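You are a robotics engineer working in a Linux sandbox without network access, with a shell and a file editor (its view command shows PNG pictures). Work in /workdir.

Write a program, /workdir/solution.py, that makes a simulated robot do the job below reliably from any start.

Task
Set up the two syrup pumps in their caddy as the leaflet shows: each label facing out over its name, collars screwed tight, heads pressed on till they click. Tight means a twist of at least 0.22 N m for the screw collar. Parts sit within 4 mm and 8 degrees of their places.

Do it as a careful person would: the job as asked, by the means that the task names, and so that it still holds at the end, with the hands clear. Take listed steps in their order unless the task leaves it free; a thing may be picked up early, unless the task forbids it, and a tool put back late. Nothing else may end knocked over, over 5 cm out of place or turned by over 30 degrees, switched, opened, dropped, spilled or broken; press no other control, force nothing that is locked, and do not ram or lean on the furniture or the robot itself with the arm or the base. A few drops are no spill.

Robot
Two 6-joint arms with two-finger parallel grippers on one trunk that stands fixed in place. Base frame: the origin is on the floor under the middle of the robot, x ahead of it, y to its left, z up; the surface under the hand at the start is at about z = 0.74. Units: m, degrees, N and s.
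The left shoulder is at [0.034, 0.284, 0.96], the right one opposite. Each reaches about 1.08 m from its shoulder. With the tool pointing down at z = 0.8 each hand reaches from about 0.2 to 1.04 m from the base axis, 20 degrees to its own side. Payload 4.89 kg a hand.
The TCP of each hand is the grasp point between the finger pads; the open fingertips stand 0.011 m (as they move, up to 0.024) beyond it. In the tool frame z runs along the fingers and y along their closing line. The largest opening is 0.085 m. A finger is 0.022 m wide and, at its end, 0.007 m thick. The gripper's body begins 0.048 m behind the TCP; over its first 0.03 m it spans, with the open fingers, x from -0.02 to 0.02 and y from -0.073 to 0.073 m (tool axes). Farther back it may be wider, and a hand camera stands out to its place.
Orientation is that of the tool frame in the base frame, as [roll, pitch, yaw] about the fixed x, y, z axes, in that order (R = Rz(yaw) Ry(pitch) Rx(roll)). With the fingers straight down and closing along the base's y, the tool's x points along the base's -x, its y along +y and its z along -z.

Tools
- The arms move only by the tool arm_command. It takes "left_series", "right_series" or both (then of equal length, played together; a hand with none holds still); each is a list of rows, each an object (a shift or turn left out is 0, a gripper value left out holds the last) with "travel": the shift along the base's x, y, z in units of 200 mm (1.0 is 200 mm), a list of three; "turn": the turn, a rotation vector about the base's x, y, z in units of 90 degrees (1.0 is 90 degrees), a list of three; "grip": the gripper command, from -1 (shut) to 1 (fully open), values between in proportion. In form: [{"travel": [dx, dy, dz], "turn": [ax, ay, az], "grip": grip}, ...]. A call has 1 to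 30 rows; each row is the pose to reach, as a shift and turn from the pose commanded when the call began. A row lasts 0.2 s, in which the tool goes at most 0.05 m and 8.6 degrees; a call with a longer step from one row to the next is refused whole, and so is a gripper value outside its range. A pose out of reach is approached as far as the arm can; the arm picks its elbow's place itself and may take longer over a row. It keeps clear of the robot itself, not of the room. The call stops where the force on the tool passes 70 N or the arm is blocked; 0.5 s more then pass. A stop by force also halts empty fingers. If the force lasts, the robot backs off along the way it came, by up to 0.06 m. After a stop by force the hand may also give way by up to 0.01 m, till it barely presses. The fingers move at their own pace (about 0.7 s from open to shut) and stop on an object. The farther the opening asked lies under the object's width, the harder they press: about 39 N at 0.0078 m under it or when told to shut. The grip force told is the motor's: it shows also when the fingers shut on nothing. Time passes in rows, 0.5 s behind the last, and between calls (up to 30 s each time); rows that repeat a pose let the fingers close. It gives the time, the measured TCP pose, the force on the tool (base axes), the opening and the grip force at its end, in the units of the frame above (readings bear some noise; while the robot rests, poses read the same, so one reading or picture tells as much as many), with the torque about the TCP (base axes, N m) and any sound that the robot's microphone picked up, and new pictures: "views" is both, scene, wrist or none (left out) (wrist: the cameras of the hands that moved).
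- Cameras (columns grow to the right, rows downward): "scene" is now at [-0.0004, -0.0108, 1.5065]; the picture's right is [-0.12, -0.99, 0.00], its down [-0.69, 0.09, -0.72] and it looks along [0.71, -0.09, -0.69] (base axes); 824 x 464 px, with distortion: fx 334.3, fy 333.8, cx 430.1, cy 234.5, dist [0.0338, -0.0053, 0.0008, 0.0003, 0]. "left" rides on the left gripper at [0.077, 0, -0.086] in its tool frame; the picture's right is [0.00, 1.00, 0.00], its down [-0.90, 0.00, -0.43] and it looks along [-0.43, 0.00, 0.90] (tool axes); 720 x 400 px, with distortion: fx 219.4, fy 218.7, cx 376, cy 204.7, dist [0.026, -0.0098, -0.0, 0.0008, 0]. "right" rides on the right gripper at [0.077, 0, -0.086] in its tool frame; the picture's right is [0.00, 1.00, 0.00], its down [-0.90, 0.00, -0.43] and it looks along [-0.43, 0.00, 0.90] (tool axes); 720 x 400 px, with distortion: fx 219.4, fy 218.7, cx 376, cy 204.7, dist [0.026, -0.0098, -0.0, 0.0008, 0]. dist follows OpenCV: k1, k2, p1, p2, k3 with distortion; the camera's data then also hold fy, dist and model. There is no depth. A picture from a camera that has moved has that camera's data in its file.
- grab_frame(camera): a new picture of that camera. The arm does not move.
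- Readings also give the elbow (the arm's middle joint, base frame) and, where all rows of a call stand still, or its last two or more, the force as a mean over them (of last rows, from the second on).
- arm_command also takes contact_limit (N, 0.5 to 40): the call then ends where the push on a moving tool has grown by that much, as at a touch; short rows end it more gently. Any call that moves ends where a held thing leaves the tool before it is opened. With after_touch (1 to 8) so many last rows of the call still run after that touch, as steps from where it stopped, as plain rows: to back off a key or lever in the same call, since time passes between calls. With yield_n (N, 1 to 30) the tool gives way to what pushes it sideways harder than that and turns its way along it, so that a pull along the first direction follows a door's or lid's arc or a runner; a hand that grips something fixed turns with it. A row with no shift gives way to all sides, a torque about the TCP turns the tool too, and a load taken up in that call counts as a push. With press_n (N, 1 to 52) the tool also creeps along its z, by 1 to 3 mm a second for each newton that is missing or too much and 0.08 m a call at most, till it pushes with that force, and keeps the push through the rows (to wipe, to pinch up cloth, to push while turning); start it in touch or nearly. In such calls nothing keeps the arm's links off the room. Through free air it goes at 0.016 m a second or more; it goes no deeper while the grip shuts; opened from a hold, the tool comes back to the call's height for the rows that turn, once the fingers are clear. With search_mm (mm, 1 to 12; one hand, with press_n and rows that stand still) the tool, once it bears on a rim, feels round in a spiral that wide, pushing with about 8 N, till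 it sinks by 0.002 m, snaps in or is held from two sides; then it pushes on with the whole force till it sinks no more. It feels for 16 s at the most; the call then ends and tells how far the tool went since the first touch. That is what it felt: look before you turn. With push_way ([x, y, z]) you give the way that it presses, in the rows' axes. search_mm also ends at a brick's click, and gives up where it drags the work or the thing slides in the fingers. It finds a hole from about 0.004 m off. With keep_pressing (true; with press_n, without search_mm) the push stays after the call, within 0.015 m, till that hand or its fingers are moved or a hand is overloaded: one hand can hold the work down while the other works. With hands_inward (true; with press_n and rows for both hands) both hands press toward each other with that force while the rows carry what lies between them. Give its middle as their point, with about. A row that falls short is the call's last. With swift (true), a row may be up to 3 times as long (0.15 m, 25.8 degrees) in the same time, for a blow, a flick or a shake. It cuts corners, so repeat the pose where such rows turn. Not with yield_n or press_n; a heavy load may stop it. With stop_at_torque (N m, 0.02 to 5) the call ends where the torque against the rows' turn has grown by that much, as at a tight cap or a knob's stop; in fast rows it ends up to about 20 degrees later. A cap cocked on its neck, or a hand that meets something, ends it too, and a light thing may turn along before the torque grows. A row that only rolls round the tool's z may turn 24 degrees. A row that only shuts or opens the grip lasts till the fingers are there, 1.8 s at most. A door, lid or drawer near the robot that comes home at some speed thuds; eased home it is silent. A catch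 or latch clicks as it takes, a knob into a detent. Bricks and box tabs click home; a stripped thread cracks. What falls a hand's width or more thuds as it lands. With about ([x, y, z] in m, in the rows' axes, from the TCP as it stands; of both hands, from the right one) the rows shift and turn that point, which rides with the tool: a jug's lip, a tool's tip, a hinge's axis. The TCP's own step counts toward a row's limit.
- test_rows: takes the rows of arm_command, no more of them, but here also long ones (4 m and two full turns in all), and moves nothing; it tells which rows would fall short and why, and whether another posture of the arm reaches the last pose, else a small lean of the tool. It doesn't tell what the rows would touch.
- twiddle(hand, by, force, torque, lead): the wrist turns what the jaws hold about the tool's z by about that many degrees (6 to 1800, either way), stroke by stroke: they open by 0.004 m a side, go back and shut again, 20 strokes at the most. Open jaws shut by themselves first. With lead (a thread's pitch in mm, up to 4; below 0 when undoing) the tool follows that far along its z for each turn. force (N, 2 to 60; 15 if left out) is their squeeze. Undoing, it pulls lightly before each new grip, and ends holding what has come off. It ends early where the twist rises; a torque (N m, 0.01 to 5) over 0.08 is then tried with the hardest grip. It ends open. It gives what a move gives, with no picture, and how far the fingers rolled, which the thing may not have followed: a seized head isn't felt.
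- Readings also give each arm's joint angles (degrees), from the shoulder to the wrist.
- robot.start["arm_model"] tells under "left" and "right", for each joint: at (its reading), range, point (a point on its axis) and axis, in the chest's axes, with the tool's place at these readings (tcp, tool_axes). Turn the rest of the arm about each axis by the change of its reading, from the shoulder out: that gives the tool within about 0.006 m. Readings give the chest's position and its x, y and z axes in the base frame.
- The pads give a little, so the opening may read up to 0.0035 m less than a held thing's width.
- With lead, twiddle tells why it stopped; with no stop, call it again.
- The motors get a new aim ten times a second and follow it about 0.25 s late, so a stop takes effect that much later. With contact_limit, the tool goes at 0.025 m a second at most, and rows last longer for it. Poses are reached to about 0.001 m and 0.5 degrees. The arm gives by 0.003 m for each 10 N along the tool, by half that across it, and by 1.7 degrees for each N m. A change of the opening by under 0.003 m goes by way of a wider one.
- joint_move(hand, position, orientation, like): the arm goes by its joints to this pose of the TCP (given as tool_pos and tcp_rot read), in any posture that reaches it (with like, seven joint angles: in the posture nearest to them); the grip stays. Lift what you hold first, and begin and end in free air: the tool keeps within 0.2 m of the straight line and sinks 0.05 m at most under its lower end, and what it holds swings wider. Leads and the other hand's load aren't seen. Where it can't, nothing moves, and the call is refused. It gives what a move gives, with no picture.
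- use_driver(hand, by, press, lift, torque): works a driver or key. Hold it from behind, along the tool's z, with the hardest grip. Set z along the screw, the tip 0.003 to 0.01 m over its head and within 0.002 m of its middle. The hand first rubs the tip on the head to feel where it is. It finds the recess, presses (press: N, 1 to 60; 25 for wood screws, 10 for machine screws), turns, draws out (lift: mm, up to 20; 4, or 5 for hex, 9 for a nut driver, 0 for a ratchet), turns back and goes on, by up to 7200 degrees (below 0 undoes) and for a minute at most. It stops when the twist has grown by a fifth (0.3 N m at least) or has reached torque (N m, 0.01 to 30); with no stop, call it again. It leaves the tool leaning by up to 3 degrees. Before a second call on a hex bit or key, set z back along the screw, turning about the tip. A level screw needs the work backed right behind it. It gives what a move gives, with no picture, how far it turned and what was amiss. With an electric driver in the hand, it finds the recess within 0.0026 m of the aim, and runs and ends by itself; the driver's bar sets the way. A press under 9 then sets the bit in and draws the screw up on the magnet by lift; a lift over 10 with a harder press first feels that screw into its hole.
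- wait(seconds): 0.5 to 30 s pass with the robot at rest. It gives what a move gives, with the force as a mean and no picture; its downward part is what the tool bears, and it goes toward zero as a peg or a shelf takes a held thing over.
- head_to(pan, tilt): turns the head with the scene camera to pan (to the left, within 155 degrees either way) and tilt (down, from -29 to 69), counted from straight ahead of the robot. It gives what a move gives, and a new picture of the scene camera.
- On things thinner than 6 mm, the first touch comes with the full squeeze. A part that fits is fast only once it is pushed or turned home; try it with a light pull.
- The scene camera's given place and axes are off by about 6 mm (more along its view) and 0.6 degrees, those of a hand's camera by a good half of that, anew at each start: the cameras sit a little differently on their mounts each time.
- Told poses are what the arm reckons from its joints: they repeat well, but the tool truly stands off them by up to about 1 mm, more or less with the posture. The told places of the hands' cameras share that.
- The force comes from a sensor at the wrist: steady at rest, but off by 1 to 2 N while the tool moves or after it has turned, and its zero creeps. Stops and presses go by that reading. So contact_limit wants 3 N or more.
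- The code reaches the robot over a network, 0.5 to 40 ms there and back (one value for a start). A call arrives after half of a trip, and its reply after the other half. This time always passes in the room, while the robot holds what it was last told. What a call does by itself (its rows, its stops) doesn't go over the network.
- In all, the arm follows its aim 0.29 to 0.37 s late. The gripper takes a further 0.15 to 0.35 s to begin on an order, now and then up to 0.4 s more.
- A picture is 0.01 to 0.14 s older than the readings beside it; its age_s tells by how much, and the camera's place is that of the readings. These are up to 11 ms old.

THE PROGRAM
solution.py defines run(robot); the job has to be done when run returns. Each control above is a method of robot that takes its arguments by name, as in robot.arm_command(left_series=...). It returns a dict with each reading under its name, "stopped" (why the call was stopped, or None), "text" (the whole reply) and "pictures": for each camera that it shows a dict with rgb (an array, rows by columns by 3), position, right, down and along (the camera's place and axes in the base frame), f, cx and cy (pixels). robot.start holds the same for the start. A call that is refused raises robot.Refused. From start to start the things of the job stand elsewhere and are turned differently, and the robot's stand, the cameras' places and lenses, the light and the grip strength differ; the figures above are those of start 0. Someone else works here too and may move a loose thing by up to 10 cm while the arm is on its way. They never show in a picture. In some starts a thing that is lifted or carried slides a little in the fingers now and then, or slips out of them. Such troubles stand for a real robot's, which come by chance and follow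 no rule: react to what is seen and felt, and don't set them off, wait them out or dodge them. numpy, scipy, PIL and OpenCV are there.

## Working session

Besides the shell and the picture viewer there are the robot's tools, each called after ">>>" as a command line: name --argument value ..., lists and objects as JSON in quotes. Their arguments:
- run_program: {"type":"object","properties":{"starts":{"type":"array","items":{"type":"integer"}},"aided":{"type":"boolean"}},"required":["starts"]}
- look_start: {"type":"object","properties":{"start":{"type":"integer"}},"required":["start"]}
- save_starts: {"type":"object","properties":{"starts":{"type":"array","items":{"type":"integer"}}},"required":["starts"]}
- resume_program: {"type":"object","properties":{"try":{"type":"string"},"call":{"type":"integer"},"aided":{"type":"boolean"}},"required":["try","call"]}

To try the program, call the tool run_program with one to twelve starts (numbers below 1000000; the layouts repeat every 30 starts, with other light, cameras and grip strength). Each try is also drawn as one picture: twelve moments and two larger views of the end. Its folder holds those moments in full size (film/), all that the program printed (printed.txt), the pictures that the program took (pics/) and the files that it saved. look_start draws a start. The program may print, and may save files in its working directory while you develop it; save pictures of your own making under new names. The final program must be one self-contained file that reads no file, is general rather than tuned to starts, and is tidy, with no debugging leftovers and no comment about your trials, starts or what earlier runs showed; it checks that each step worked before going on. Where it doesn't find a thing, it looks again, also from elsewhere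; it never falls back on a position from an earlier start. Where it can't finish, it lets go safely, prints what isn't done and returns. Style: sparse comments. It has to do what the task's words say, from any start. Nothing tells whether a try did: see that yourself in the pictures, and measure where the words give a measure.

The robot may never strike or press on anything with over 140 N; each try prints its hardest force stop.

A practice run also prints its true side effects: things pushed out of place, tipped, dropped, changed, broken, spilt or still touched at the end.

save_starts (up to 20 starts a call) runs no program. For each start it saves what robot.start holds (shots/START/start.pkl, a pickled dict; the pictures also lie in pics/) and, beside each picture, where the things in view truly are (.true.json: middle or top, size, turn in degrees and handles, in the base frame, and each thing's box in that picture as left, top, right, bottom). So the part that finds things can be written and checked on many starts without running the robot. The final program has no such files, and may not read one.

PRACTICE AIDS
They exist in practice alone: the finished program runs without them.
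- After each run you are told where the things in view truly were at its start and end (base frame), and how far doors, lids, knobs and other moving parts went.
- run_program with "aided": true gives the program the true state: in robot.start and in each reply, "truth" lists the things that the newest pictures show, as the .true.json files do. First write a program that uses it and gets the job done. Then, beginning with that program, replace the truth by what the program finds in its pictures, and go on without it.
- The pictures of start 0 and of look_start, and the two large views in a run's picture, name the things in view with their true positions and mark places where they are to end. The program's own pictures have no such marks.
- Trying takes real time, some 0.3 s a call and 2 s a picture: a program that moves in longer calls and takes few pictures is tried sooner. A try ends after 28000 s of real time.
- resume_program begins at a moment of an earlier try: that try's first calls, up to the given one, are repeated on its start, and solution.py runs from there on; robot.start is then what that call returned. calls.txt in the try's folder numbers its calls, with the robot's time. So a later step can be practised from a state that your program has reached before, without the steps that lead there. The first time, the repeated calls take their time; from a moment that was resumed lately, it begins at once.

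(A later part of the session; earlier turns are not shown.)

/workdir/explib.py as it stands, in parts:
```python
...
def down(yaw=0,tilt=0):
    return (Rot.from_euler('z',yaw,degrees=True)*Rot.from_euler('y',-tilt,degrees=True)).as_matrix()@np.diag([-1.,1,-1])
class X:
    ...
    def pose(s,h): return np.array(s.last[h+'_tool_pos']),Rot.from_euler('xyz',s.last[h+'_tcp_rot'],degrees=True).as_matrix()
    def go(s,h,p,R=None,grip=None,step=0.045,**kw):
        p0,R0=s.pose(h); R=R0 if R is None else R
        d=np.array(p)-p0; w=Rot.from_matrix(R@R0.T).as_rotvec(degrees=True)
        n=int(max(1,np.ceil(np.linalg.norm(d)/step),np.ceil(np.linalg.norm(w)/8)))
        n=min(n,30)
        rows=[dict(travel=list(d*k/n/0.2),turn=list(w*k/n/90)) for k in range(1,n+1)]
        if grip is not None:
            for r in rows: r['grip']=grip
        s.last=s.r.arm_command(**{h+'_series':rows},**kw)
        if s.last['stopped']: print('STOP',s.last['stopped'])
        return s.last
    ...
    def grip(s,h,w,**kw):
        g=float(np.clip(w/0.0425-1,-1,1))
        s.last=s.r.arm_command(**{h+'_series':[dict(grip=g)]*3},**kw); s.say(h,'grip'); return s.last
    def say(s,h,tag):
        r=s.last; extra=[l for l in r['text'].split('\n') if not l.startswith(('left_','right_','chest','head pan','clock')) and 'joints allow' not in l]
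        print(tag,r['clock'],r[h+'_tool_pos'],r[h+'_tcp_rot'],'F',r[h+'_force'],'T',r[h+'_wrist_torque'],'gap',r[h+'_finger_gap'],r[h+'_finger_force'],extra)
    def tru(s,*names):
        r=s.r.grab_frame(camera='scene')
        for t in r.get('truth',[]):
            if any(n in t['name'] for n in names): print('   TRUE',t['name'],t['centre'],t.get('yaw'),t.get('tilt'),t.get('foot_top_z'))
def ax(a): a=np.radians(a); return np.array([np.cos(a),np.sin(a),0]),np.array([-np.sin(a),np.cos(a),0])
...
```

View /tmp/a.png

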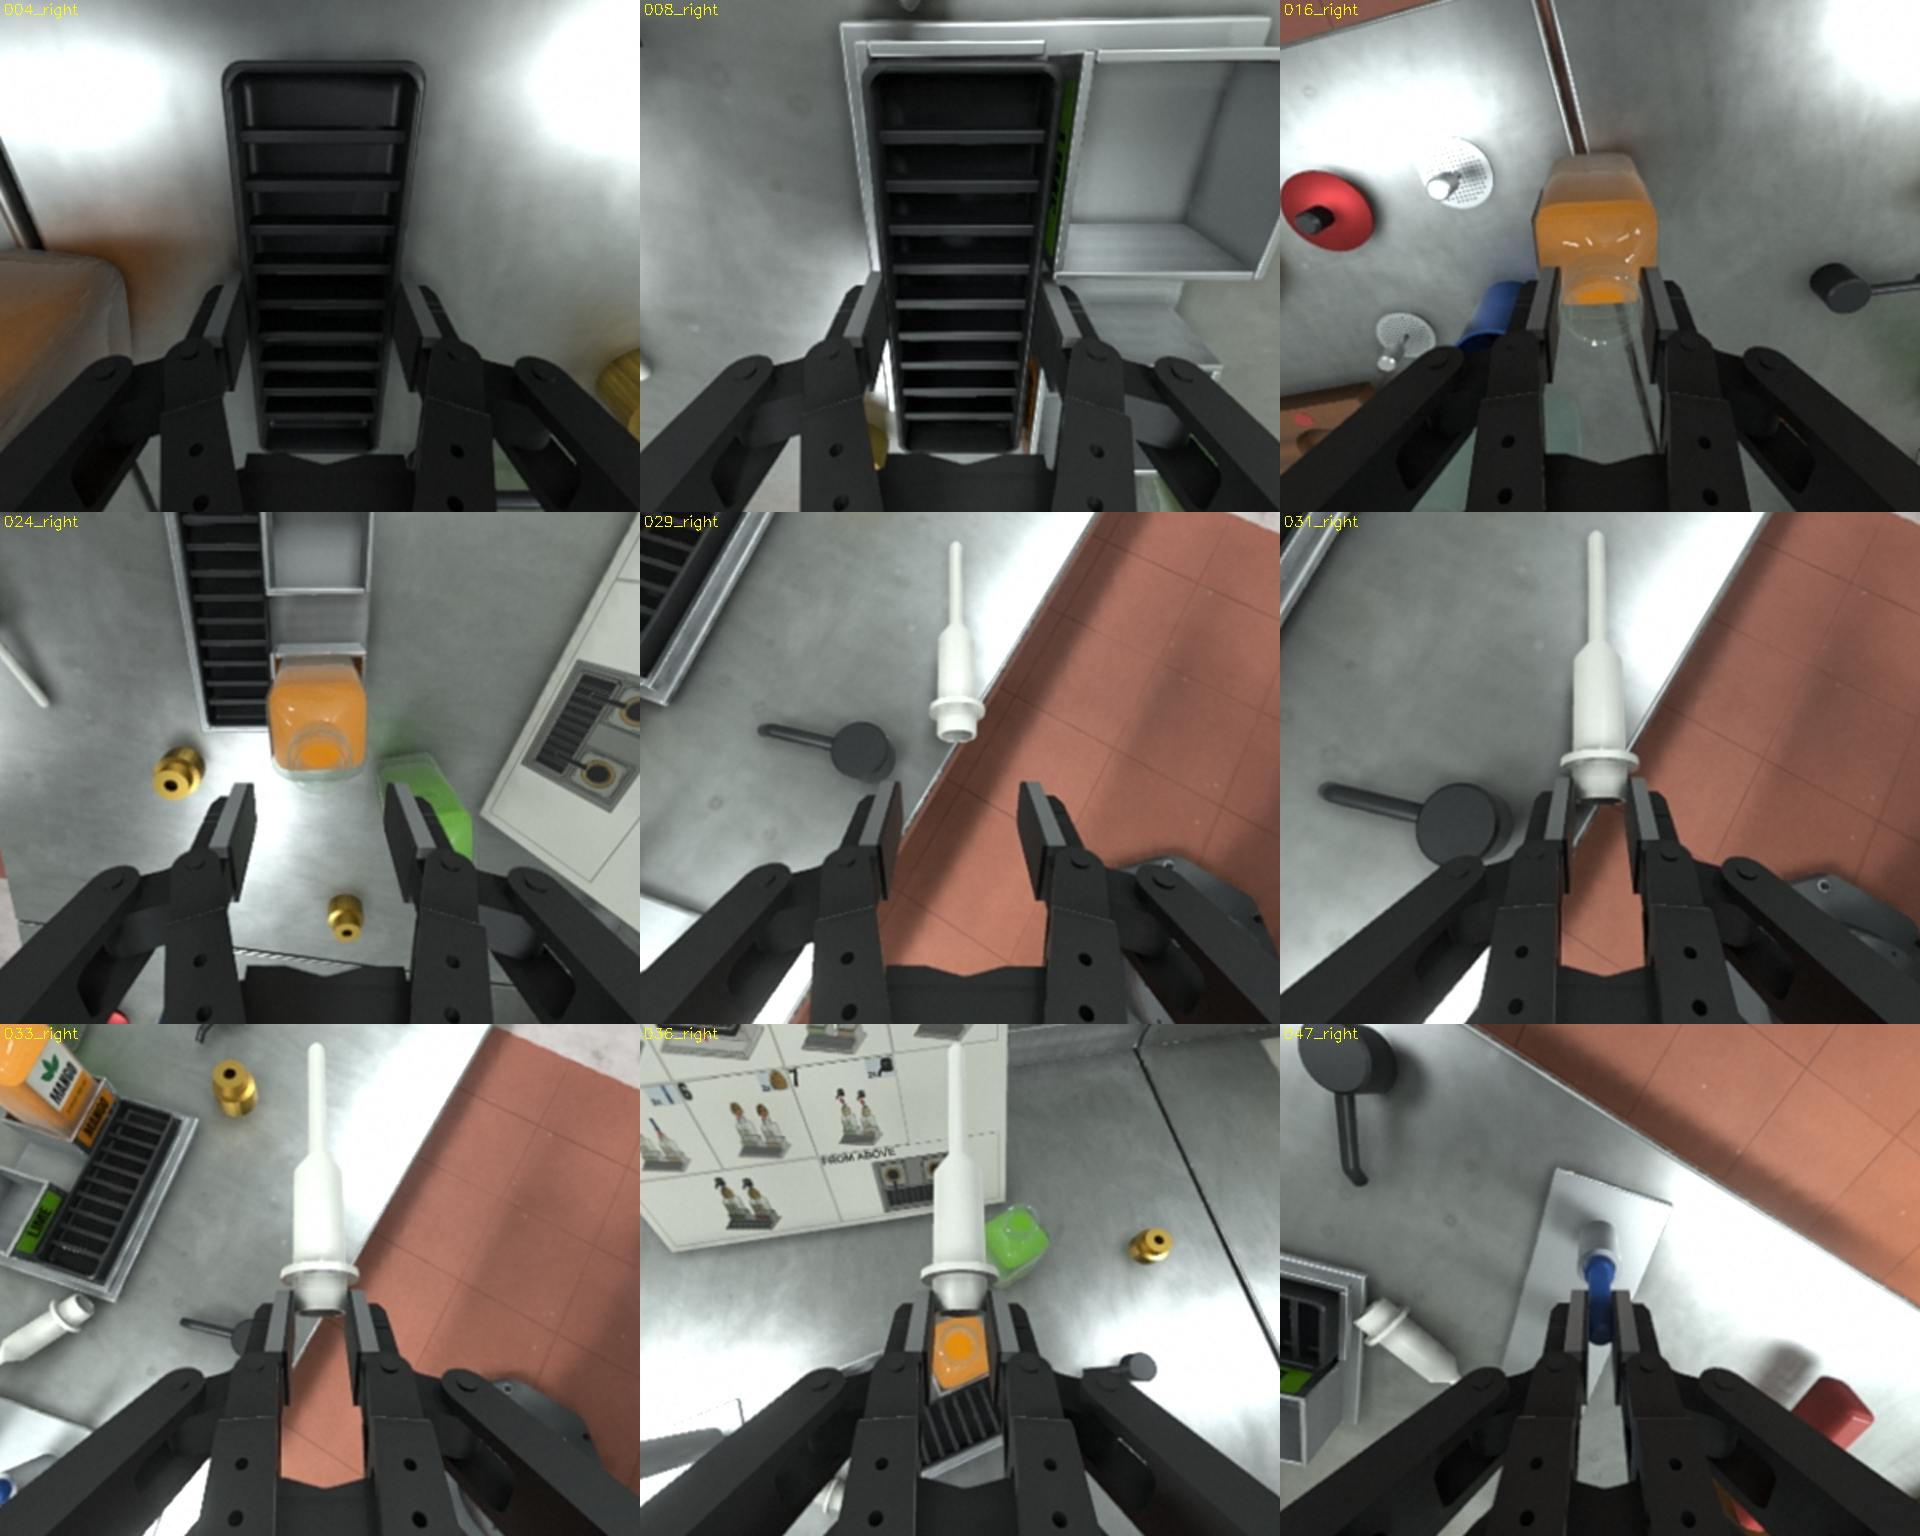

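```bash
cd /workdir; cat explib.py > solution.py; cat >> solution.py <<'E'
def run(robot):
    x=X(robot); h='right'
    u,v=ax(-78); C=np.array([.853,-.049,0])
    q=np.array([.893,-.092,0])
    top=np.array([.011,0,.024])-np.array([1,0,1])/2**.5*.0105-np.array([1,0,-1])/2**.5*.003
    x.go(h,[.65,-.1,1.0],down(70,0)); R2=down(20,45); x.go(h,[.7,-.1,1.04],R2); x.say(h,'upright'); x.tru('barrel')
    x.go(h,q+Z*1.025-R2@top,R2,views='wrist'); x.say(h,'above'); x.tru('barrel')
    x.go(h,q+Z*.885-R2@top,step=.005,contact_limit=5,views='wrist'); x.say(h,'down'); x.tru('barrel','mango')
    x.grip(h,.045); x.go(h,x.pose(h)[0]-R2[:,2]*.06,views='wrist'); x.tru('barrel','mango')
    x.go(h,[.7,-.1,1.03],down(20,30)); x.go(h,[.65,.12,.95],down(30,30),grip=-.2)
    R=down(30,30)
    x.go(h,np.array([.672,.136,.83])-R[:,2]*.014,views='wrist'); x.grip(h,0,views='wrist'); x.go(h,x.pose(h)[0]+Z*.17); x.say(h,'lift'); x.tru('plunger')
    R=down(20,30)
    x.go(h,q+Z*.99-R[:,2]*.014,R,views='wrist'); x.say(h,'above'); x.tru('plunger')
    x.go(h,q+Z*.90-R[:,2]*.014,step=.005,contact_limit=5,views='wrist'); x.say(h,'down'); x.tru('plunger')
    x.grip(h,.03); x.go(h,x.pose(h)[0]-R[:,2]*.05,views='wrist'); x.tru('barrel','mango','plunger')
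    x.go(h,[.791,-.194,.95],down(0),grip=.4); x.go(h,[.791,-.194,.768]); x.grip(h,0,views='wrist'); x.go(h,[.791,-.194,.97]); x.say(h,'lift')
    x.go(h,q+Z*.975,down(0,5),views='wrist'); x.say(h,'above'); x.tru('collar','plunger')
E
```

```text
(no output)
```

>>> resume_program --try "runs/004_start0" --call 27 --aided true

```text
start 0: the program ran to its end; ended at 86 s after 29 calls; force stops 0; side effects: sp collar1 is still touched; picture: runs/005_start0/film.png
truly, at the start (base frame, m): syrup caddy middle [0.853, -0.049, 0.762], turned -78.0 degrees; drip catcher middle [0.734, -0.336, 0.748], turned -3.0 degrees; lime syrup bottle middle [0.992, -0.167, 0.806], turned 23.0 degrees; pump barrel middle [0.809, 0.098, 0.753], turned -25.0 degrees; pump plunger middle [0.732, 0.15, 0.792], turned -78.0 degrees; mango syrup bottle middle [0.739, -0.437, 0.806], turned -13.0 degrees; pump barrel middle [0.645, -0.098, 0.75], turned -153.0 degrees; pump plunger middle [0.672, 0.136, 0.792], turned -78.0 degrees; screw collar middle [0.979, -0.342, 0.756], turned -91.0 degrees; pump head middle [0.672, -0.001, 0.752], turned 107.0 degrees; screw collar middle [0.791, -0.194, 0.756], turned 99.0 degrees; pump head middle [0.85, -0.258, 0.752], turned 175.0 degrees; coffee press middle [0.705, -0.525, 0.757], turned -90.0 degrees; drying stand middle [0.763, 0.156, 0.803], turned -78.0 degrees; blue brewing cup middle [0.82, -0.525, 0.77], turned -90.0 degrees
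truly, at the end (base frame, m): syrup caddy middle [0.853, -0.049, 0.762], turned -78.0 degrees; drip catcher middle [0.824, -0.055, 0.756], turned -78.0 degrees; lime syrup bottle middle [0.992, -0.167, 0.806], turned 23.0 degrees; pump barrel middle [0.809, 0.098, 0.753], turned -25.0 degrees; pump plunger middle [0.732, 0.15, 0.792], turned -78.0 degrees; mango syrup bottle middle [0.893, -0.092, 0.814], turned -76.0 degrees; pump barrel middle [0.894, -0.092, 0.829], turned 79.0 degrees; pump plunger middle [0.894, -0.091, 0.886], turned -88.0 degrees; screw collar middle [0.979, -0.342, 0.756], turned -91.0 degrees; pump head middle [0.673, -0.001, 0.752], turned 107.0 degrees; screw collar middle [0.894, -0.091, 0.964], turned 99.0 degrees; pump head middle [0.85, -0.258, 0.752], turned 175.0 degrees; syrup pump leaflet middle [1.171, 0.023, 0.873], turned -90.0 degrees; drying stand middle [0.763, 0.156, 0.803], turned -78.0 degrees; brown carton right bottom flap middle [0.71, 0.57, 0.744], turned to -0.0 degrees (shut 90.0, open 0.0); brown carton back bottom flap middle [0.706, 0.6, 0.751], turned to 0.0 degrees (shut 90.0, open 0.0)
truly, parts that move: brown carton right bottom flap turns from 90 (shut) to 0 (open) degrees: -0 at the start, -0 to -0 on the way, -0 at the end; brown carton back bottom flap turns from 90 (shut) to 0 (open) degrees: 0 at the start, 0 to 0 on the way, 0 at the end
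 [0.0, 0.06, 0.03] gap 0.0447 0.0 []
   TRUE pump barrel [0.809, 0.098, 0.753] -25.0 87 [0.735, 0.771]
   TRUE mango syrup bottle [0.893, -0.092, 0.814] -76.0 0 [0.748, 0.88]
   TRUE pump barrel [0.893, -0.092, 0.829] 79.0 0 [0.762, 0.896]
grip 67.9 [0.6661, 0.1321, 0.8425] [179.9, 29.4, -149.9] F [0.4, -0.6, 1.5] T [0.07, 0.13, 0.06] gap 0.0099 38.6 []
lift 69.4 [0.6659, 0.1321, 1.0119] [179.8, 29.4, -149.9] F [1.0, -0.9, 0.1] T [0.14, 0.13, 0.09] gap 0.0099 39.3 []
   TRUE pump plunger [0.732, 0.15, 0.792] -78.0 0 [0.746, 0.838]
   TRUE pump plunger [0.672, 0.136, 0.962] -78.0 1 [0.915, 1.008]
above 71.7 [0.8867, -0.0946, 1.0021] [180.0, 30.4, -160.1] F [0.3, -0.6, 0.3] T [0.08, 0.06, 0.07] gap 0.0099 38.7 []
   TRUE pump plunger [0.732, 0.15, 0.792] -78.0 0 [0.746, 0.838]
   TRUE pump plunger [0.894, -0.092, 0.952] -88.0 1 [0.906, 0.998]
STOP stopped in row 15 (right hand): the force on the tool changed by as much as was asked; the commanded pose now lies on the row's line, as far along as the tool got
down 75.3 [0.8859, -0.0943, 0.9363] [180.0, 30.4, -160.1] F [0.0, -1.2, 2.1] T [0.13, 0.06, 0.08] gap 0.0099 38.7 ["stopped in row 15 (right hand): the force on the tool changed by as much as was asked; the commanded pose now lies on the row's line, as far along as the tool got"]
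   TRUE pump plunger [0.732, 0.15, 0.792] -78.0 0 [0.746, 0.838]
   TRUE pump plunger [0.893, -0.091, 0.886] -88.0 1 [0.84, 0.932]
grip 77.0 [0.8859, -0.0944, 0.9363] [180.0, 30.4, -160.1] F [0.1, -1.7, 1.0] T [0.19, 0.07, 0.11] gap 0.0304 0.0 []
   TRUE pump barrel [0.809, 0.098, 0.753] -25.0 87 [0.735, 0.771]
   TRUE pump plunger [0.732, 0.15, 0.792] -78.0 0 [0.746, 0.838]
   TRUE mango syrup bottle [0.893, -0.092, 0.814] -76.0 0 [0.748, 0.88]
   TRUE pump barrel [0.894, -0.092, 0.829] 79.0 0 [0.762, 0.896]
   TRUE pump plunger [0.894, -0.091, 0.886] -88.0 0 [0.84, 0.932]
grip 83.3 [0.791, -0.1945, 0.7673] [-179.8, -0.5, -179.8] F [-0.9, 0.5, 1.0] T [-0.03, -0.18, 0.07] gap 0.0393 38.9 []
lift 85.0 [0.7906, -0.1939, 0.9703] [-179.8, -0.5, -179.8] F [-1.5, 0.2, 0.6] T [0.01, -0.24, 0.05] gap 0.0393 39.2 []
above 86.4 [0.8929, -0.0912, 0.9755] [179.9, 5.2, 179.6] F [-1.4, 0.3, 0.5] T [0.0, -0.22, 0.07] gap 0.0393 38.6 []
   TRUE pump plunger [0.732, 0.15, 0.792] -78.0 0 [0.746, 0.838]
   TRUE pump plunger [0.894, -0.091, 0.886] -88.0 0 [0.84, 0.932]
   TRUE screw collar [0.979, -0.342, 0.756] -91.0 0 [0.74, 0.773]
   TRUE screw collar [0.894, -0.091, 0.965] 99.0 6 [0.946, 0.983]
```

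```bash
cd /workdir; cut -c1-200 runs/005*/printed.txt | grep -v "0.809, 0.098\|0.732, 0.15"; cat runs/005*/calls.txt | tr '\n' ';' | sed 's/arm_command/a/g; s/grab_frame/g/g'
```

```text
upright 50.8 [0.6995, -0.1, 1.0406] [-179.9, 44.6, -160.0] F [-1.4, 2.7, -5.8] T [-0.32, -0.63, -0.31] gap 0.0208 38.7 []
   TRUE pump barrel [0.71, -0.097, 0.959] 79.0 1 [0.891, 1.026]
above 52.5 [0.8818, -0.0957, 1.0387] [-179.9, 45.2, -159.9] F [-2.1, 2.7, -5.6] T [-0.32, -0.7, -0.33] gap 0.0208 39.0 []
   TRUE pump barrel [0.894, -0.092, 0.956] 79.0 1 [0.889, 1.024]
STOP stopped in row 28 (right hand): the force on the tool changed by as much as was asked; the commanded pose now lies on the row's line, as far along as the tool got
down 58.7 [0.8826, -0.0964, 0.911] [-179.9, 45.2, -159.9] F [-0.1, -0.5, 1.4] T [0.04, 0.07, 0.06] gap 0.0208 39.0 ["stopped in row 28 (right hand): the force on the tool changed by as much as was ask
   TRUE mango syrup bottle [0.893, -0.092, 0.814] -76.0 0 [0.748, 0.88]
   TRUE pump barrel [0.893, -0.093, 0.829] 79.0 1 [0.762, 0.896]
grip 60.4 [0.8825, -0.0964, 0.911] [-179.9, 45.2, -159.9] F [-0.2, -0.3, 0.9] T [0.0, 0.06, 0.03] gap 0.0447 0.0 []
   TRUE mango syrup bottle [0.893, -0.092, 0.814] -76.0 0 [0.748, 0.88]
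   TRUE pump barrel [0.893, -0.092, 0.829] 79.0 0 [0.762, 0.896]
grip 67.9 [0.6661, 0.1321, 0.8425] [179.9, 29.4, -149.9] F [0.4, -0.6, 1.5] T [0.07, 0.13, 0.06] gap 0.0099 38.6 []
lift 69.4 [0.6659, 0.1321, 1.0119] [179.8, 29.4, -149.9] F [1.0, -0.9, 0.1] T [0.14, 0.13, 0.09] gap 0.0099 39.3 []
   TRUE pump plunger [0.672, 0.136, 0.962] -78.0 1 [0.915, 1.008]
above 71.7 [0.8867, -0.0946, 1.0021] [180.0, 30.4, -160.1] F [0.3, -0.6, 0.3] T [0.08, 0.06, 0.07] gap 0.0099 38.7 []
   TRUE pump plunger [0.894, -0.092, 0.952] -88.0 1 [0.906, 0.998]
STOP stopped in row 15 (right hand): the force on the tool changed by as much as was asked; the commanded pose now lies on the row's line, as far along as the tool got
down 75.3 [0.8859, -0.0943, 0.9363] [180.0, 30.4, -160.1] F [0.0, -1.2, 2.1] T [0.13, 0.06, 0.08] gap 0.0099 38.7 ["stopped in row 15 (right hand): the force on the tool changed by as much as was aske
   TRUE pump plunger [0.893, -0.091, 0.886] -88.0 1 [0.84, 0.932]
grip 77.0 [0.8859, -0.0944, 0.9363] [180.0, 30.4, -160.1] F [0.1, -1.7, 1.0] T [0.19, 0.07, 0.11] gap 0.0304 0.0 []
   TRUE mango syrup bottle [0.893, -0.092, 0.814] -76.0 0 [0.748, 0.88]
   TRUE pump barrel [0.894, -0.092, 0.829] 79.0 0 [0.762, 0.896]
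   TRUE pump plunger [0.894, -0.091, 0.886] -88.0 0 [0.84, 0.932]
grip 83.3 [0.791, -0.1945, 0.7673] [-179.8, -0.5, -179.8] F [-0.9, 0.5, 1.0] T [-0.03, -0.18, 0.07] gap 0.0393 38.9 []
lift 85.0 [0.7906, -0.1939, 0.9703] [-179.8, -0.5, -179.8] F [-1.5, 0.2, 0.6] T [0.01, -0.24, 0.05] gap 0.0393 39.2 []
above 86.4 [0.8929, -0.0912, 0.9755] [179.9, 5.2, 179.6] F [-1.4, 0.3, 0.5] T [0.0, -0.22, 0.07] gap 0.0393 38.6 []
   TRUE pump plunger [0.894, -0.091, 0.886] -88.0 0 [0.84, 0.932]
   TRUE screw collar [0.979, -0.342, 0.756] -91.0 0 [0.74, 0.773]
   TRUE screw collar [0.894, -0.091, 0.965] 99.0 6 [0.946, 0.983]
1 1.9 s a;2 3.3 s a;3 4.8 s a;4 6.6 s a;5 7.7 s a;6 10.3 s a;7 11.3 s a;8 12.8 s a;9 14.5 s a;10 16.0 s a;11 16.0 s g;12 18.6 s a;13 19.6 s a;14 21.6 s a;15 22.7 s a;16 25.5 s a;17 25.5 s g;18 28.7 s a;19 30.6 s a;20 31.4 s a;21 31.4 s g;22 34.1 s a;23 37.9 s a;24 39.5 s a;25 42.8 s a;26 44.6 s a;27 46.1 s a;28 48.4 s a;29 50.8 s a;30 50.8 s g;31 52.5 s a;32 52.5 s g;33 58.7 s a;34 58.7 s g;35 60.4 s a;36 61.4 s a;37 61.5 s g;38 62.9 s a;39 64.8 s a;40 66.1 s a;41 67.9 s a;42 69.4 s a;43 69.4 s g;44 71.7 s a;45 71.7 s g;46 75.3 s a;47 75.3 s g;48 77.0 s a;49 78.0 s a;50 78.0 s g;51 79.8 s a;52 81.5 s a;53 83.3 s a;54 85.0 s a;55 86.4 s a;56 86.4 s g;
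```

```bash
cd /workdir; cat explib.py > solution.py; cat >> solution.py <<'E'
def run(robot):
    x=X(robot); h='right'
    u,v=ax(-78); C=np.array([.853,-.049,0])
    q=np.array([.8935,-.0915,0])
    x.go(h,q+Z*.935,down(0,0),step=.005,contact_limit=5); x.say(h,'d1')
    x.go(h,q+Z*.88,step=.005,contact_limit=5,views='wrist'); x.say(h,'d2'); x.tru('collar','plunger','caddy','mango')
    for k in range(5):
        x.last=robot.twiddle(hand=h,by=360,force=20,torque=0.3,lead=3); x.say(h,'twiddle'); x.tru('collar','caddy','mango')
        if 'twist' in x.last['text']: break
    x.grip(h,.06); x.go(h,q+Z*.97,down(0,8),views='wrist')
    p=np.array([.673,-.001,0])+ax(107)[1]*.023
    x.go(h,p+Z*.95,down(17),grip=.2); x.go(h,p+Z*.768); x.grip(h,0,views='wrist'); x.go(h,p+Z*.98); x.say(h,'lift');x.tru('head')
E
```

```text
(no output)
```

>>> resume_program --try "runs/005_start0" --call 55 --aided true

```text
start 0: the program ran to its end; ended at 208 s after 18 calls; force stops 0; side effects: sp head0 is still touched; picture: runs/006_start0/film.png
truly, at the start (base frame, m): syrup caddy middle [0.853, -0.049, 0.762], turned -78.0 degrees; drip catcher middle [0.734, -0.336, 0.748], turned -3.0 degrees; lime syrup bottle middle [0.992, -0.167, 0.806], turned 23.0 degrees; pump barrel middle [0.809, 0.098, 0.753], turned -25.0 degrees; pump plunger middle [0.732, 0.15, 0.792], turned -78.0 degrees; mango syrup bottle middle [0.739, -0.437, 0.806], turned -13.0 degrees; pump barrel middle [0.645, -0.098, 0.75], turned -153.0 degrees; pump plunger middle [0.672, 0.136, 0.792], turned -78.0 degrees; screw collar middle [0.979, -0.342, 0.756], turned -91.0 degrees; pump head middle [0.672, -0.001, 0.752], turned 107.0 degrees; screw collar middle [0.791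, -0.194, 0.756], turned 99.0 degrees; pump head middle [0.85, -0.258, 0.752], turned 175.0 degrees; coffee press middle [0.705, -0.525, 0.757], turned -90.0 degrees; drying stand middle [0.763, 0.156, 0.803], turned -78.0 degrees; blue brewing cup middle [0.82, -0.525, 0.77], turned -90.0 degrees
truly, at the end (base frame, m): syrup caddy middle [0.853, -0.049, 0.762], turned -78.0 degrees; drip catcher middle [0.824, -0.055, 0.756], turned -78.0 degrees; lime syrup bottle middle [0.992, -0.167, 0.806], turned 23.0 degrees; pump barrel middle [0.809, 0.098, 0.753], turned -25.0 degrees; pump plunger middle [0.732, 0.15, 0.792], turned -78.0 degrees; mango syrup bottle middle [0.894, -0.091, 0.814], turned -80.0 degrees; pump barrel middle [0.894, -0.091, 0.829], turned 75.0 degrees; pump plunger middle [0.894, -0.09, 0.886], turned -92.0 degrees; screw collar middle [0.979, -0.342, 0.756], turned -91.0 degrees; pump head middle [0.672, -0.001, 0.964], turned 107.0 degrees; screw collar middle [0.894, -0.091, 0.883], turned 83.0 degrees; pump head middle [0.85, -0.258, 0.752], turned 175.0 degrees; drying stand middle [0.763, 0.156, 0.803], turned -78.0 degrees; brown carton right bottom flap middle [0.71, 0.57, 0.744], turned to -0.0 degrees (shut 90.0, open 0.0); brown carton back bottom flap middle [0.706, 0.6, 0.751], turned to 0.0 degrees (shut 90.0, open 0.0)
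truly, parts that move: brown carton right bottom flap turns from 90 (shut) to 0 (open) degrees: -0 at the start, -0 to -0 on the way, -0 at the end; brown carton back bottom flap turns from 90 (shut) to 0 (open) degrees: 0 at the start, 0 to 0 on the way, 0 at the end
bottle [0.894, -0.092, 0.814] -76.0 0 [0.748, 0.88]
   TRUE pump plunger [0.894, -0.091, 0.886] -88.0 0 [0.84, 0.932]
   TRUE screw collar [0.979, -0.342, 0.756] -91.0 0 [0.74, 0.773]
   TRUE screw collar [0.894, -0.092, 0.892] 100.0 0 [0.876, 0.909]
twiddle 121.7 [0.8936, -0.0915, 0.9004] [179.6, 0.0, -179.8] F [-0.1, 0.5, -0.5] T [-0.07, -0.01, -0.01] gap 0.058 0.1 ['fingers rolled: 360.0', 'strokes: 4']
   TRUE syrup caddy [0.853, -0.049, 0.762] -78.0 0 [0.74, 0.785]
   TRUE mango syrup bottle [0.894, -0.091, 0.814] -82.0 0 [0.748, 0.88]
   TRUE screw collar [0.979, -0.342, 0.756] -91.0 0 [0.74, 0.773]
   TRUE screw collar [0.894, -0.091, 0.89] 100.0 0 [0.873, 0.906]
twiddle 152.8 [0.8945, -0.0912, 0.8985] [179.4, -0.3, -179.8] F [-0.7, 0.6, 0.1] T [-0.09, -0.1, 0.0] gap 0.058 0.1 ['fingers rolled: 360.0', 'strokes: 4']
   TRUE syrup caddy [0.853, -0.049, 0.762] -78.0 0 [0.74, 0.785]
   TRUE mango syrup bottle [0.894, -0.091, 0.814] -82.0 0 [0.748, 0.88]
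   TRUE screw collar [0.979, -0.342, 0.756] -91.0 0 [0.74, 0.773]
   TRUE screw collar [0.894, -0.091, 0.887] 100.0 0 [0.87, 0.903]
twiddle 184.0 [0.8949, -0.0916, 0.8967] [178.8, -0.7, -179.4] F [-0.1, 0.3, 0.7] T [-0.03, -0.01, 0.0] gap 0.058 0.0 ['fingers rolled: 360.0', 'strokes: 4']
   TRUE syrup caddy [0.853, -0.049, 0.762] -78.0 0 [0.74, 0.785]
   TRUE mango syrup bottle [0.894, -0.091, 0.814] -83.0 0 [0.748, 0.88]
   TRUE screw collar [0.979, -0.342, 0.756] -91.0 0 [0.74, 0.773]
   TRUE screw collar [0.894, -0.091, 0.884] 101.0 0 [0.867, 0.9]
twiddle 197.8 [0.8952, -0.0916, 0.8969] [179.4, -0.9, 158.1] F [-1.7, 1.0, -0.2] T [-0.16, -0.24, 0.04] gap 0.0585 0.1 ['fingers rolled: 19.0', 'strokes: 2', 'stopped: the twist at the wrist rose to the torque asked for']
   TRUE syrup caddy [0.853, -0.049, 0.762] -78.0 0 [0.74, 0.785]
   TRUE mango syrup bottle [0.894, -0.091, 0.814] -80.0 0 [0.748, 0.88]
   TRUE screw collar [0.979, -0.342, 0.756] -91.0 0 [0.74, 0.773]
   TRUE screw collar [0.894, -0.091, 0.883] 83.0 0 [0.867, 0.9]
grip 199.7 [0.8952, -0.0916, 0.8969] [179.4, -0.9, 158.1] F [-1.7, 1.5, -0.1] T [-0.24, -0.24, 0.04] gap 0.0603 0.1 []
grip 206.2 [0.6513, -0.0073, 0.7677] [-179.8, 0.0, -163.0] F [0.2, 0.1, 0.8] T [0.0, 0.04, -0.02] gap 0.0299 38.6 []
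lift 207.9 [0.6507, -0.0075, 0.9797] [-179.8, -0.1, -163.0] F [0.3, -0.4, 0.0] T [0.09, 0.04, -0.03] gap 0.0299 39.0 []
   TRUE pump head [0.672, -0.001, 0.964] 107.0 0 [0.952, 0.976]
   TRUE pump head [0.85, -0.258, 0.752] 175.0 0 [0.74, 0.764]
```

```bash
cd /workdir; cut -c1-700 runs/006*/printed.txt | grep -v "0.809, 0.098\|0.732, 0.15\|0.979, -0.3" | head -12; tail -20 runs/006*/calls.txt | tr '\n' ';' | sed 's/arm_command/a/g; s/grab_frame/g/g'
```

```text
d1 88.9 [0.894, -0.0917, 0.9351] [180.0, 0.0, -179.7] F [0.2, -0.3, -0.1] T [0.05, 0.03, 0.0] gap 0.0393 38.4 []
STOP stopped in row 9 (right hand): the force on the tool changed by as much as was asked; the commanded pose now lies on the row's line, as far along as the tool got
d2 91.2 [0.8935, -0.0919, 0.9032] [180.0, 0.0, -179.7] F [0.2, 0.3, 0.7] T [-0.02, -0.06, 0.0] gap 0.0393 38.5 ["stopped in row 9 (right hand): the force on the tool changed by as much as was asked; the commanded pose now lies on the row's line, as far along as the tool got"]
   TRUE syrup caddy [0.853, -0.049, 0.762] -78.0 0 [0.74, 0.785]
   TRUE mango syrup bottle [0.894, -0.092, 0.814] -76.0 0 [0.748, 0.88]
   TRUE pump plunger [0.894, -0.091, 0.886] -88.0 0 [0.84, 0.932]
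   TRUE screw collar [0.894, -0.092, 0.892] 100.0 0 [0.876, 0.909]
twiddle 121.7 [0.8936, -0.0915, 0.9004] [179.6, 0.0, -179.8] F [-0.1, 0.5, -0.5] T [-0.07, -0.01, -0.01] gap 0.058 0.1 ['fingers rolled: 360.0', 'strokes: 4']
   TRUE syrup caddy [0.853, -0.049, 0.762] -78.0 0 [0.74, 0.785]
   TRUE mango syrup bottle [0.894, -0.091, 0.814] -82.0 0 [0.748, 0.88]
   TRUE screw collar [0.894, -0.091, 0.89] 100.0 0 [0.873, 0.906]
twiddle 152.8 [0.8945, -0.0912, 0.8985] [179.4, -0.3, -179.8] F [-0.7, 0.6, 0.1] T [-0.09, -0.1, 0.0] gap 0.058 0.1 ['fingers rolled: 360.0', 'strokes: 4']
54 85.0 s a;55 86.4 s a;56 88.9 s a;57 91.2 s a;58 91.3 s g;59 121.7 s twiddle;60 121.7 s g;61 152.8 s twiddle;62 152.8 s g;63 184.0 s twiddle;64 184.1 s g;65 197.8 s twiddle;66 197.8 s g;67 199.7 s a;68 200.9 s a;69 202.8 s a;70 204.4 s a;71 206.2 s a;72 207.9 s a;73 207.9 s g;
```

```bash
cd /workdir; cat explib.py > solution.py; cat >> solution.py <<'E'
def run(robot):
    x=X(robot); h='right'
    u,v=ax(-78); C=np.array([.853,-.049,0])
    q=np.array([.894,-.0905,0])
    x.go(h,[.75,-.1,1.0],down(-80)); R=down(-168); x.go(h,[.8,-.1,1.0],R); x.say(h,'turned')
    Rt=Rot.from_rotvec(-ax(20)[1]*4,degrees=True).as_matrix()@R
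    x.go(h,q+Z*.94-Rt[:,2]*.028,Rt,views='wrist'); x.say(h,'above'); x.tru('head')
    x.go(h,q+Z*.924-R[:,2]*.028,R,step=.003,contact_limit=4); x.say(h,'d1'); x.tru('head','plunger')
    for k in range(14):
        x.last=robot.arm_command(right_series=[dict(travel=[0,0,-.002/.2])]); x.say(h,'press')
        if x.last['right_force'][2]>38: break
    x.tru('head','plunger'); x.go(h,x.pose(h)[0]+Z*.012); x.say(h,'up');x.grip(h,.05,views='wrist'); x.tru('head','plunger')
    x.go(h,[.8,-.1,1.02]); x.go(h,[.8,0,1.0],down(-78))
    p=C-u*.0802+v*.03
    x.go(h,p+Z*.9,down(12),grip=-.5); x.go(h,p+Z*.792); x.grip(h,0)
    for k in range(5):
        x.last=robot.arm_command(right_series=[dict(travel=list(-u*.003/.2))]); x.say(h,'pull')
    x.tru('caddy')
E
```

```text
(no output)
```

>>> resume_program --try "runs/006_start0" --call 72 --aided true

```text
start 0: the program ran to its end; ended at 248 s after 35 calls; force stops 0; side effects: sp caddy is still touched; picture: runs/007_start0/film.png
truly, at the start (base frame, m): syrup caddy middle [0.853, -0.049, 0.762], turned -78.0 degrees; drip catcher middle [0.734, -0.336, 0.748], turned -3.0 degrees; lime syrup bottle middle [0.992, -0.167, 0.806], turned 23.0 degrees; pump barrel middle [0.809, 0.098, 0.753], turned -25.0 degrees; pump plunger middle [0.732, 0.15, 0.792], turned -78.0 degrees; mango syrup bottle middle [0.739, -0.437, 0.806], turned -13.0 degrees; pump barrel middle [0.645, -0.098, 0.75], turned -153.0 degrees; pump plunger middle [0.672, 0.136, 0.792], turned -78.0 degrees; screw collar middle [0.979, -0.342, 0.756], turned -91.0 degrees; pump head middle [0.672, -0.001, 0.752], turned 107.0 degrees; screw collar middle [0.791, -0.194, 0.756], turned 99.0 degrees; pump head middle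 [0.85, -0.258, 0.752], turned 175.0 degrees; coffee press middle [0.705, -0.525, 0.757], turned -90.0 degrees; drying stand middle [0.763, 0.156, 0.803], turned -78.0 degrees; blue brewing cup middle [0.82, -0.525, 0.77], turned -90.0 degrees
truly, at the end (base frame, m): syrup caddy middle [0.853, -0.049, 0.762], turned -78.0 degrees; drip catcher middle [0.824, -0.055, 0.756], turned -78.0 degrees; lime syrup bottle middle [0.992, -0.167, 0.806], turned 23.0 degrees; pump barrel middle [0.809, 0.098, 0.753], turned -25.0 degrees; pump plunger middle [0.732, 0.15, 0.792], turned -78.0 degrees; mango syrup bottle middle [0.894, -0.091, 0.814], turned -80.0 degrees; pump barrel middle [0.894, -0.091, 0.829], turned 75.0 degrees; pump plunger middle [0.894, -0.09, 0.886], turned -92.0 degrees; screw collar middle [0.979, -0.342, 0.756], turned -91.0 degrees; pump head middle [0.822, -0.108, 0.773], turned -66.0 degrees; screw collar middle [0.894, -0.091, 0.883], turned 83.0 degrees; pump head middle [0.85, -0.258, 0.752], turned 175.0 degrees; drying stand middle [0.763, 0.156, 0.803], turned -78.0 degrees; syrup pump leaflet middle [1.171, 0.023, 0.873], turned -90.0 degrees; red tape gun middle [0.824, 0.369, 0.769], turned 10.0 degrees; brown carton right bottom flap middle [0.71, 0.57, 0.744], turned to -0.0 degrees (shut 90.0, open 0.0)
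truly, parts that move: brown carton right bottom flap turns from 90 (shut) to 0 (open) degrees: -0 at the start, -0 to -0 on the way, -0 at the end; brown carton back bottom flap turns from 90 (shut) to 0 (open) degrees: 0 at the start, 0 to 0 on the way, 0 at the end
 17.7] F [0.5, 0.1, 1.1] T [-0.02, 0.06, 0.01] gap 0.0299 39.3 []
press 224.0 [0.8372, -0.1003, 0.9668] [-179.5, -0.9, 17.7] F [0.2, 0.3, 0.3] T [-0.05, 0.04, 0.01] gap 0.0299 39.0 []
press 224.9 [0.8372, -0.1004, 0.9646] [-179.5, -0.9, 17.7] F [0.3, 0.8, 0.7] T [-0.12, 0.04, 0.01] gap 0.0299 38.6 []
press 225.7 [0.8371, -0.1003, 0.9627] [-179.5, -0.9, 17.7] F [-0.1, 0.3, 0.9] T [-0.04, -0.01, 0.02] gap 0.0299 39.3 []
press 226.6 [0.8373, -0.1004, 0.9609] [-179.5, -0.9, 17.7] F [0.6, 0.2, 0.5] T [-0.02, 0.07, 0.01] gap 0.0299 38.9 []
press 227.4 [0.8374, -0.1004, 0.9587] [-179.5, -0.9, 17.7] F [0.2, 0.3, 0.9] T [-0.03, 0.01, 0.01] gap 0.0299 39.0 []
press 228.2 [0.8375, -0.1004, 0.9567] [-179.5, -0.9, 17.7] F [0.0, -0.3, 1.7] T [0.04, 0.0, 0.02] gap 0.0299 38.9 []
press 229.1 [0.8374, -0.1003, 0.9548] [-179.5, -0.9, 17.7] F [0.3, -0.3, 1.0] T [0.05, 0.05, 0.01] gap 0.0299 38.7 []
   TRUE pump plunger [0.732, 0.15, 0.792] -78.0 0 [0.746, 0.838]
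   TRUE pump plunger [0.894, -0.09, 0.886] -92.0 0 [0.84, 0.932]
   TRUE pump head [0.816, -0.107, 0.939] -72.0 1 [0.926, 0.952]
   TRUE pump head [0.85, -0.258, 0.752] 175.0 0 [0.74, 0.764]
up 229.9 [0.8373, -0.1003, 0.9663] [-179.5, -0.9, 17.7] F [0.2, 0.8, 0.0] T [-0.12, 0.03, -0.01] gap 0.0299 38.6 []
grip 231.8 [0.8372, -0.1003, 0.9674] [-179.5, -0.9, 17.7] F [0.2, 0.7, 0.4] T [-0.09, 0.03, -0.01] gap 0.0499 0.0 ['heard: thud']
   TRUE pump plunger [0.732, 0.15, 0.792] -78.0 0 [0.746, 0.838]
   TRUE pump plunger [0.894, -0.09, 0.886] -92.0 0 [0.84, 0.932]
   TRUE pump head [0.822, -0.108, 0.773] -65.0 0 [0.761, 0.785]
   TRUE pump head [0.85, -0.258, 0.752] 175.0 0 [0.74, 0.764]
grip 244.0 [0.8666, 0.0317, 0.8091] [179.4, 0.7, 162.0] F [5.2, -9.7, 32.5] T [0.36, 0.92, -0.04] gap 0.0 28.8 []
pull 244.8 [0.8666, 0.0319, 0.8091] [179.7, 1.0, 162.0] F [5.2, -16.6, 31.9] T [0.24, 0.83, -0.02] gap 0.0 29.3 []
pull 246.0 [0.866, 0.0331, 0.8093] [-180.0, 1.1, 162.1] F [2.7, -3.8, 7.2] T [0.56, 0.81, -0.13] gap 0.0 31.6 ['stopped in row 1 (right hand): the held thing left the tool; the commanded pose is now the measured one']
pull 246.8 [0.8656, 0.0344, 0.8094] [180.0, 1.2, 162.0] F [5.8, -5.6, 5.6] T [0.55, 0.8, -0.12] gap 0.0 31.3 []
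pull 247.6 [0.865, 0.0384, 0.8092] [179.8, 1.4, 162.0] F [4.8, -5.4, 5.8] T [0.52, 0.73, -0.12] gap 0.0 31.6 []
pull 248.5 [0.8636, 0.0404, 0.8092] [179.9, 1.4, 162.0] F [5.0, -5.6, 5.9] T [0.49, 0.73, -0.14] gap 0.0 31.1 []
   TRUE syrup caddy [0.853, -0.049, 0.762] -78.0 0 [0.74, 0.785]
```

```bash
cd /workdir; cut -c1-220 runs/007*/printed.txt | grep -v "0.809, 0.098\|0.732, 0.15\|0.979, -0.3\|0.85, -0.258" | head -26; tail -36 runs/007*/calls.txt | tr '\n' ';' | sed 's/arm_command/a/g; s/grab_frame/g/g'
```

```text
turned 214.2 [0.7963, -0.1008, 1.0002] [-179.7, 0.0, 18.8] F [-5.6, 5.1, -3.2] T [-0.82, -0.79, 0.15] gap 0.0299 39.4 ['right hand out of reach, approached as far as the arm can: row 12 (row 12: joint 6 at its end (1 is 
above 215.0 [0.8182, -0.1008, 0.9934] [-179.5, -1.0, 18.2] F [-5.5, 4.0, -3.5] T [-0.66, -0.79, 0.15] gap 0.0299 38.2 ['right hand out of reach, approached as far as the arm can: row 1 (row 1: joint 6 at its end (1 is at
   TRUE pump head [0.797, -0.108, 0.977] -71.0 1 [0.964, 0.99]
d1 217.3 [0.8372, -0.1006, 0.9827] [-179.5, -0.9, 17.7] F [0.4, -0.1, 0.6] T [0.01, 0.06, 0.0] gap 0.0299 38.8 ['right hand out of reach, approached as far as the arm can: row 8 (row 8: joint 6 at its end (1 is at the sh
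   TRUE pump plunger [0.894, -0.09, 0.886] -92.0 0 [0.84, 0.932]
   TRUE pump head [0.816, -0.107, 0.967] -72.0 1 [0.954, 0.98]
press 218.2 [0.8373, -0.1006, 0.9804] [-179.5, -0.9, 17.7] F [0.9, 0.3, 0.7] T [-0.04, 0.11, 0.01] gap 0.0299 38.8 []
press 219.0 [0.8373, -0.1004, 0.9793] [-179.5, -0.9, 17.7] F [0.4, -0.4, 0.7] T [0.06, 0.05, 0.0] gap 0.0299 39.2 []
press 219.8 [0.8372, -0.1004, 0.9771] [-179.5, -0.9, 17.7] F [0.2, -0.2, 0.2] T [0.02, 0.03, 0.0] gap 0.0299 38.9 []
press 220.7 [0.8373, -0.1006, 0.9751] [-179.5, -0.9, 17.7] F [0.6, -0.4, -0.1] T [0.06, 0.09, 0.01] gap 0.0299 39.0 []
press 221.5 [0.8373, -0.1004, 0.9729] [-179.5, -0.9, 17.7] F [0.6, 0.1, 0.6] T [-0.01, 0.07, 0.01] gap 0.0299 39.3 []
press 222.4 [0.8372, -0.1004, 0.9708] [-179.5, -0.9, 17.7] F [1.1, -0.1, 0.8] T [0.01, 0.15, 0.01] gap 0.0299 38.7 []
press 223.2 [0.8372, -0.1005, 0.9688] [-179.5, -0.9, 17.7] F [0.5, 0.1, 1.1] T [-0.02, 0.06, 0.01] gap 0.0299 39.3 []
press 224.0 [0.8372, -0.1003, 0.9668] [-179.5, -0.9, 17.7] F [0.2, 0.3, 0.3] T [-0.05, 0.04, 0.01] gap 0.0299 39.0 []
press 224.9 [0.8372, -0.1004, 0.9646] [-179.5, -0.9, 17.7] F [0.3, 0.8, 0.7] T [-0.12, 0.04, 0.01] gap 0.0299 38.6 []
press 225.7 [0.8371, -0.1003, 0.9627] [-179.5, -0.9, 17.7] F [-0.1, 0.3, 0.9] T [-0.04, -0.01, 0.02] gap 0.0299 39.3 []
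press 226.6 [0.8373, -0.1004, 0.9609] [-179.5, -0.9, 17.7] F [0.6, 0.2, 0.5] T [-0.02, 0.07, 0.01] gap 0.0299 38.9 []
press 227.4 [0.8374, -0.1004, 0.9587] [-179.5, -0.9, 17.7] F [0.2, 0.3, 0.9] T [-0.03, 0.01, 0.01] gap 0.0299 39.0 []
press 228.2 [0.8375, -0.1004, 0.9567] [-179.5, -0.9, 17.7] F [0.0, -0.3, 1.7] T [0.04, 0.0, 0.02] gap 0.0299 38.9 []
press 229.1 [0.8374, -0.1003, 0.9548] [-179.5, -0.9, 17.7] F [0.3, -0.3, 1.0] T [0.05, 0.05, 0.01] gap 0.0299 38.7 []
   TRUE pump plunger [0.894, -0.09, 0.886] -92.0 0 [0.84, 0.932]
   TRUE pump head [0.816, -0.107, 0.939] -72.0 1 [0.926, 0.952]
up 229.9 [0.8373, -0.1003, 0.9663] [-179.5, -0.9, 17.7] F [0.2, 0.8, 0.0] T [-0.12, 0.03, -0.01] gap 0.0299 38.6 []
grip 231.8 [0.8372, -0.1003, 0.9674] [-179.5, -0.9, 17.7] F [0.2, 0.7, 0.4] T [-0.09, 0.03, -0.01] gap 0.0499 0.0 ['heard: thud']
   TRUE pump plunger [0.894, -0.09, 0.886] -92.0 0 [0.84, 0.932]
   TRUE pump head [0.822, -0.108, 0.773] -65.0 0 [0.761, 0.785]
72 207.9 s a;73 211.1 s a;74 214.2 s a;75 215.0 s a;76 215.1 s g;77 217.3 s a;78 217.3 s g;79 218.2 s a;80 219.0 s a;81 219.8 s a;82 220.7 s a;83 221.5 s a;84 222.4 s a;85 223.2 s a;86 224.0 s a;87 224.9 s a;88 225.7 s a;89 226.6 s a;90 227.4 s a;91 228.2 s a;92 229.1 s a;93 229.1 s g;94 229.9 s a;95 231.8 s a;96 231.8 s g;97 233.7 s a;98 237.4 s a;99 239.9 s a;100 241.3 s a;101 244.0 s a;102 244.8 s a;103 246.0 s a;104 246.8 s a;105 247.6 s a;106 248.5 s a;107 248.5 s g;
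```

```bash
cd /workdir; cat explib.py > solution.py; cat >> solution.py <<'E'
def run(robot):
    x=X(robot); h='right'
    q=np.array([.894,-.0905,0])
    R=down(20); x.go(h,[.8,-.1,1.0],R)
    Rt=down(20,4)
    x.go(h,q+Z*.94-Rt[:,2]*.028,Rt,views='wrist'); x.say(h,'above')
    R=down(20,2)
    x.go(h,q+Z*.922-R[:,2]*.028,R,step=.003,contact_limit=4); x.say(h,'d1'); x.tru('head','plunger')
    for k in range(14):
        x.last=robot.arm_command(right_series=[dict(travel=[0,0,-.002/.2])]); x.say(h,'press')
        if x.last['right_force'][2]>38: break
    x.tru('head','plunger'); x.last=robot.arm_command(right_series=[dict(travel=[0,0,.011/.2])]); x.say(h,'up');x.grip(h,.05,views='wrist'); x.tru('head','plunger')
E
```

```text
(no output)
```

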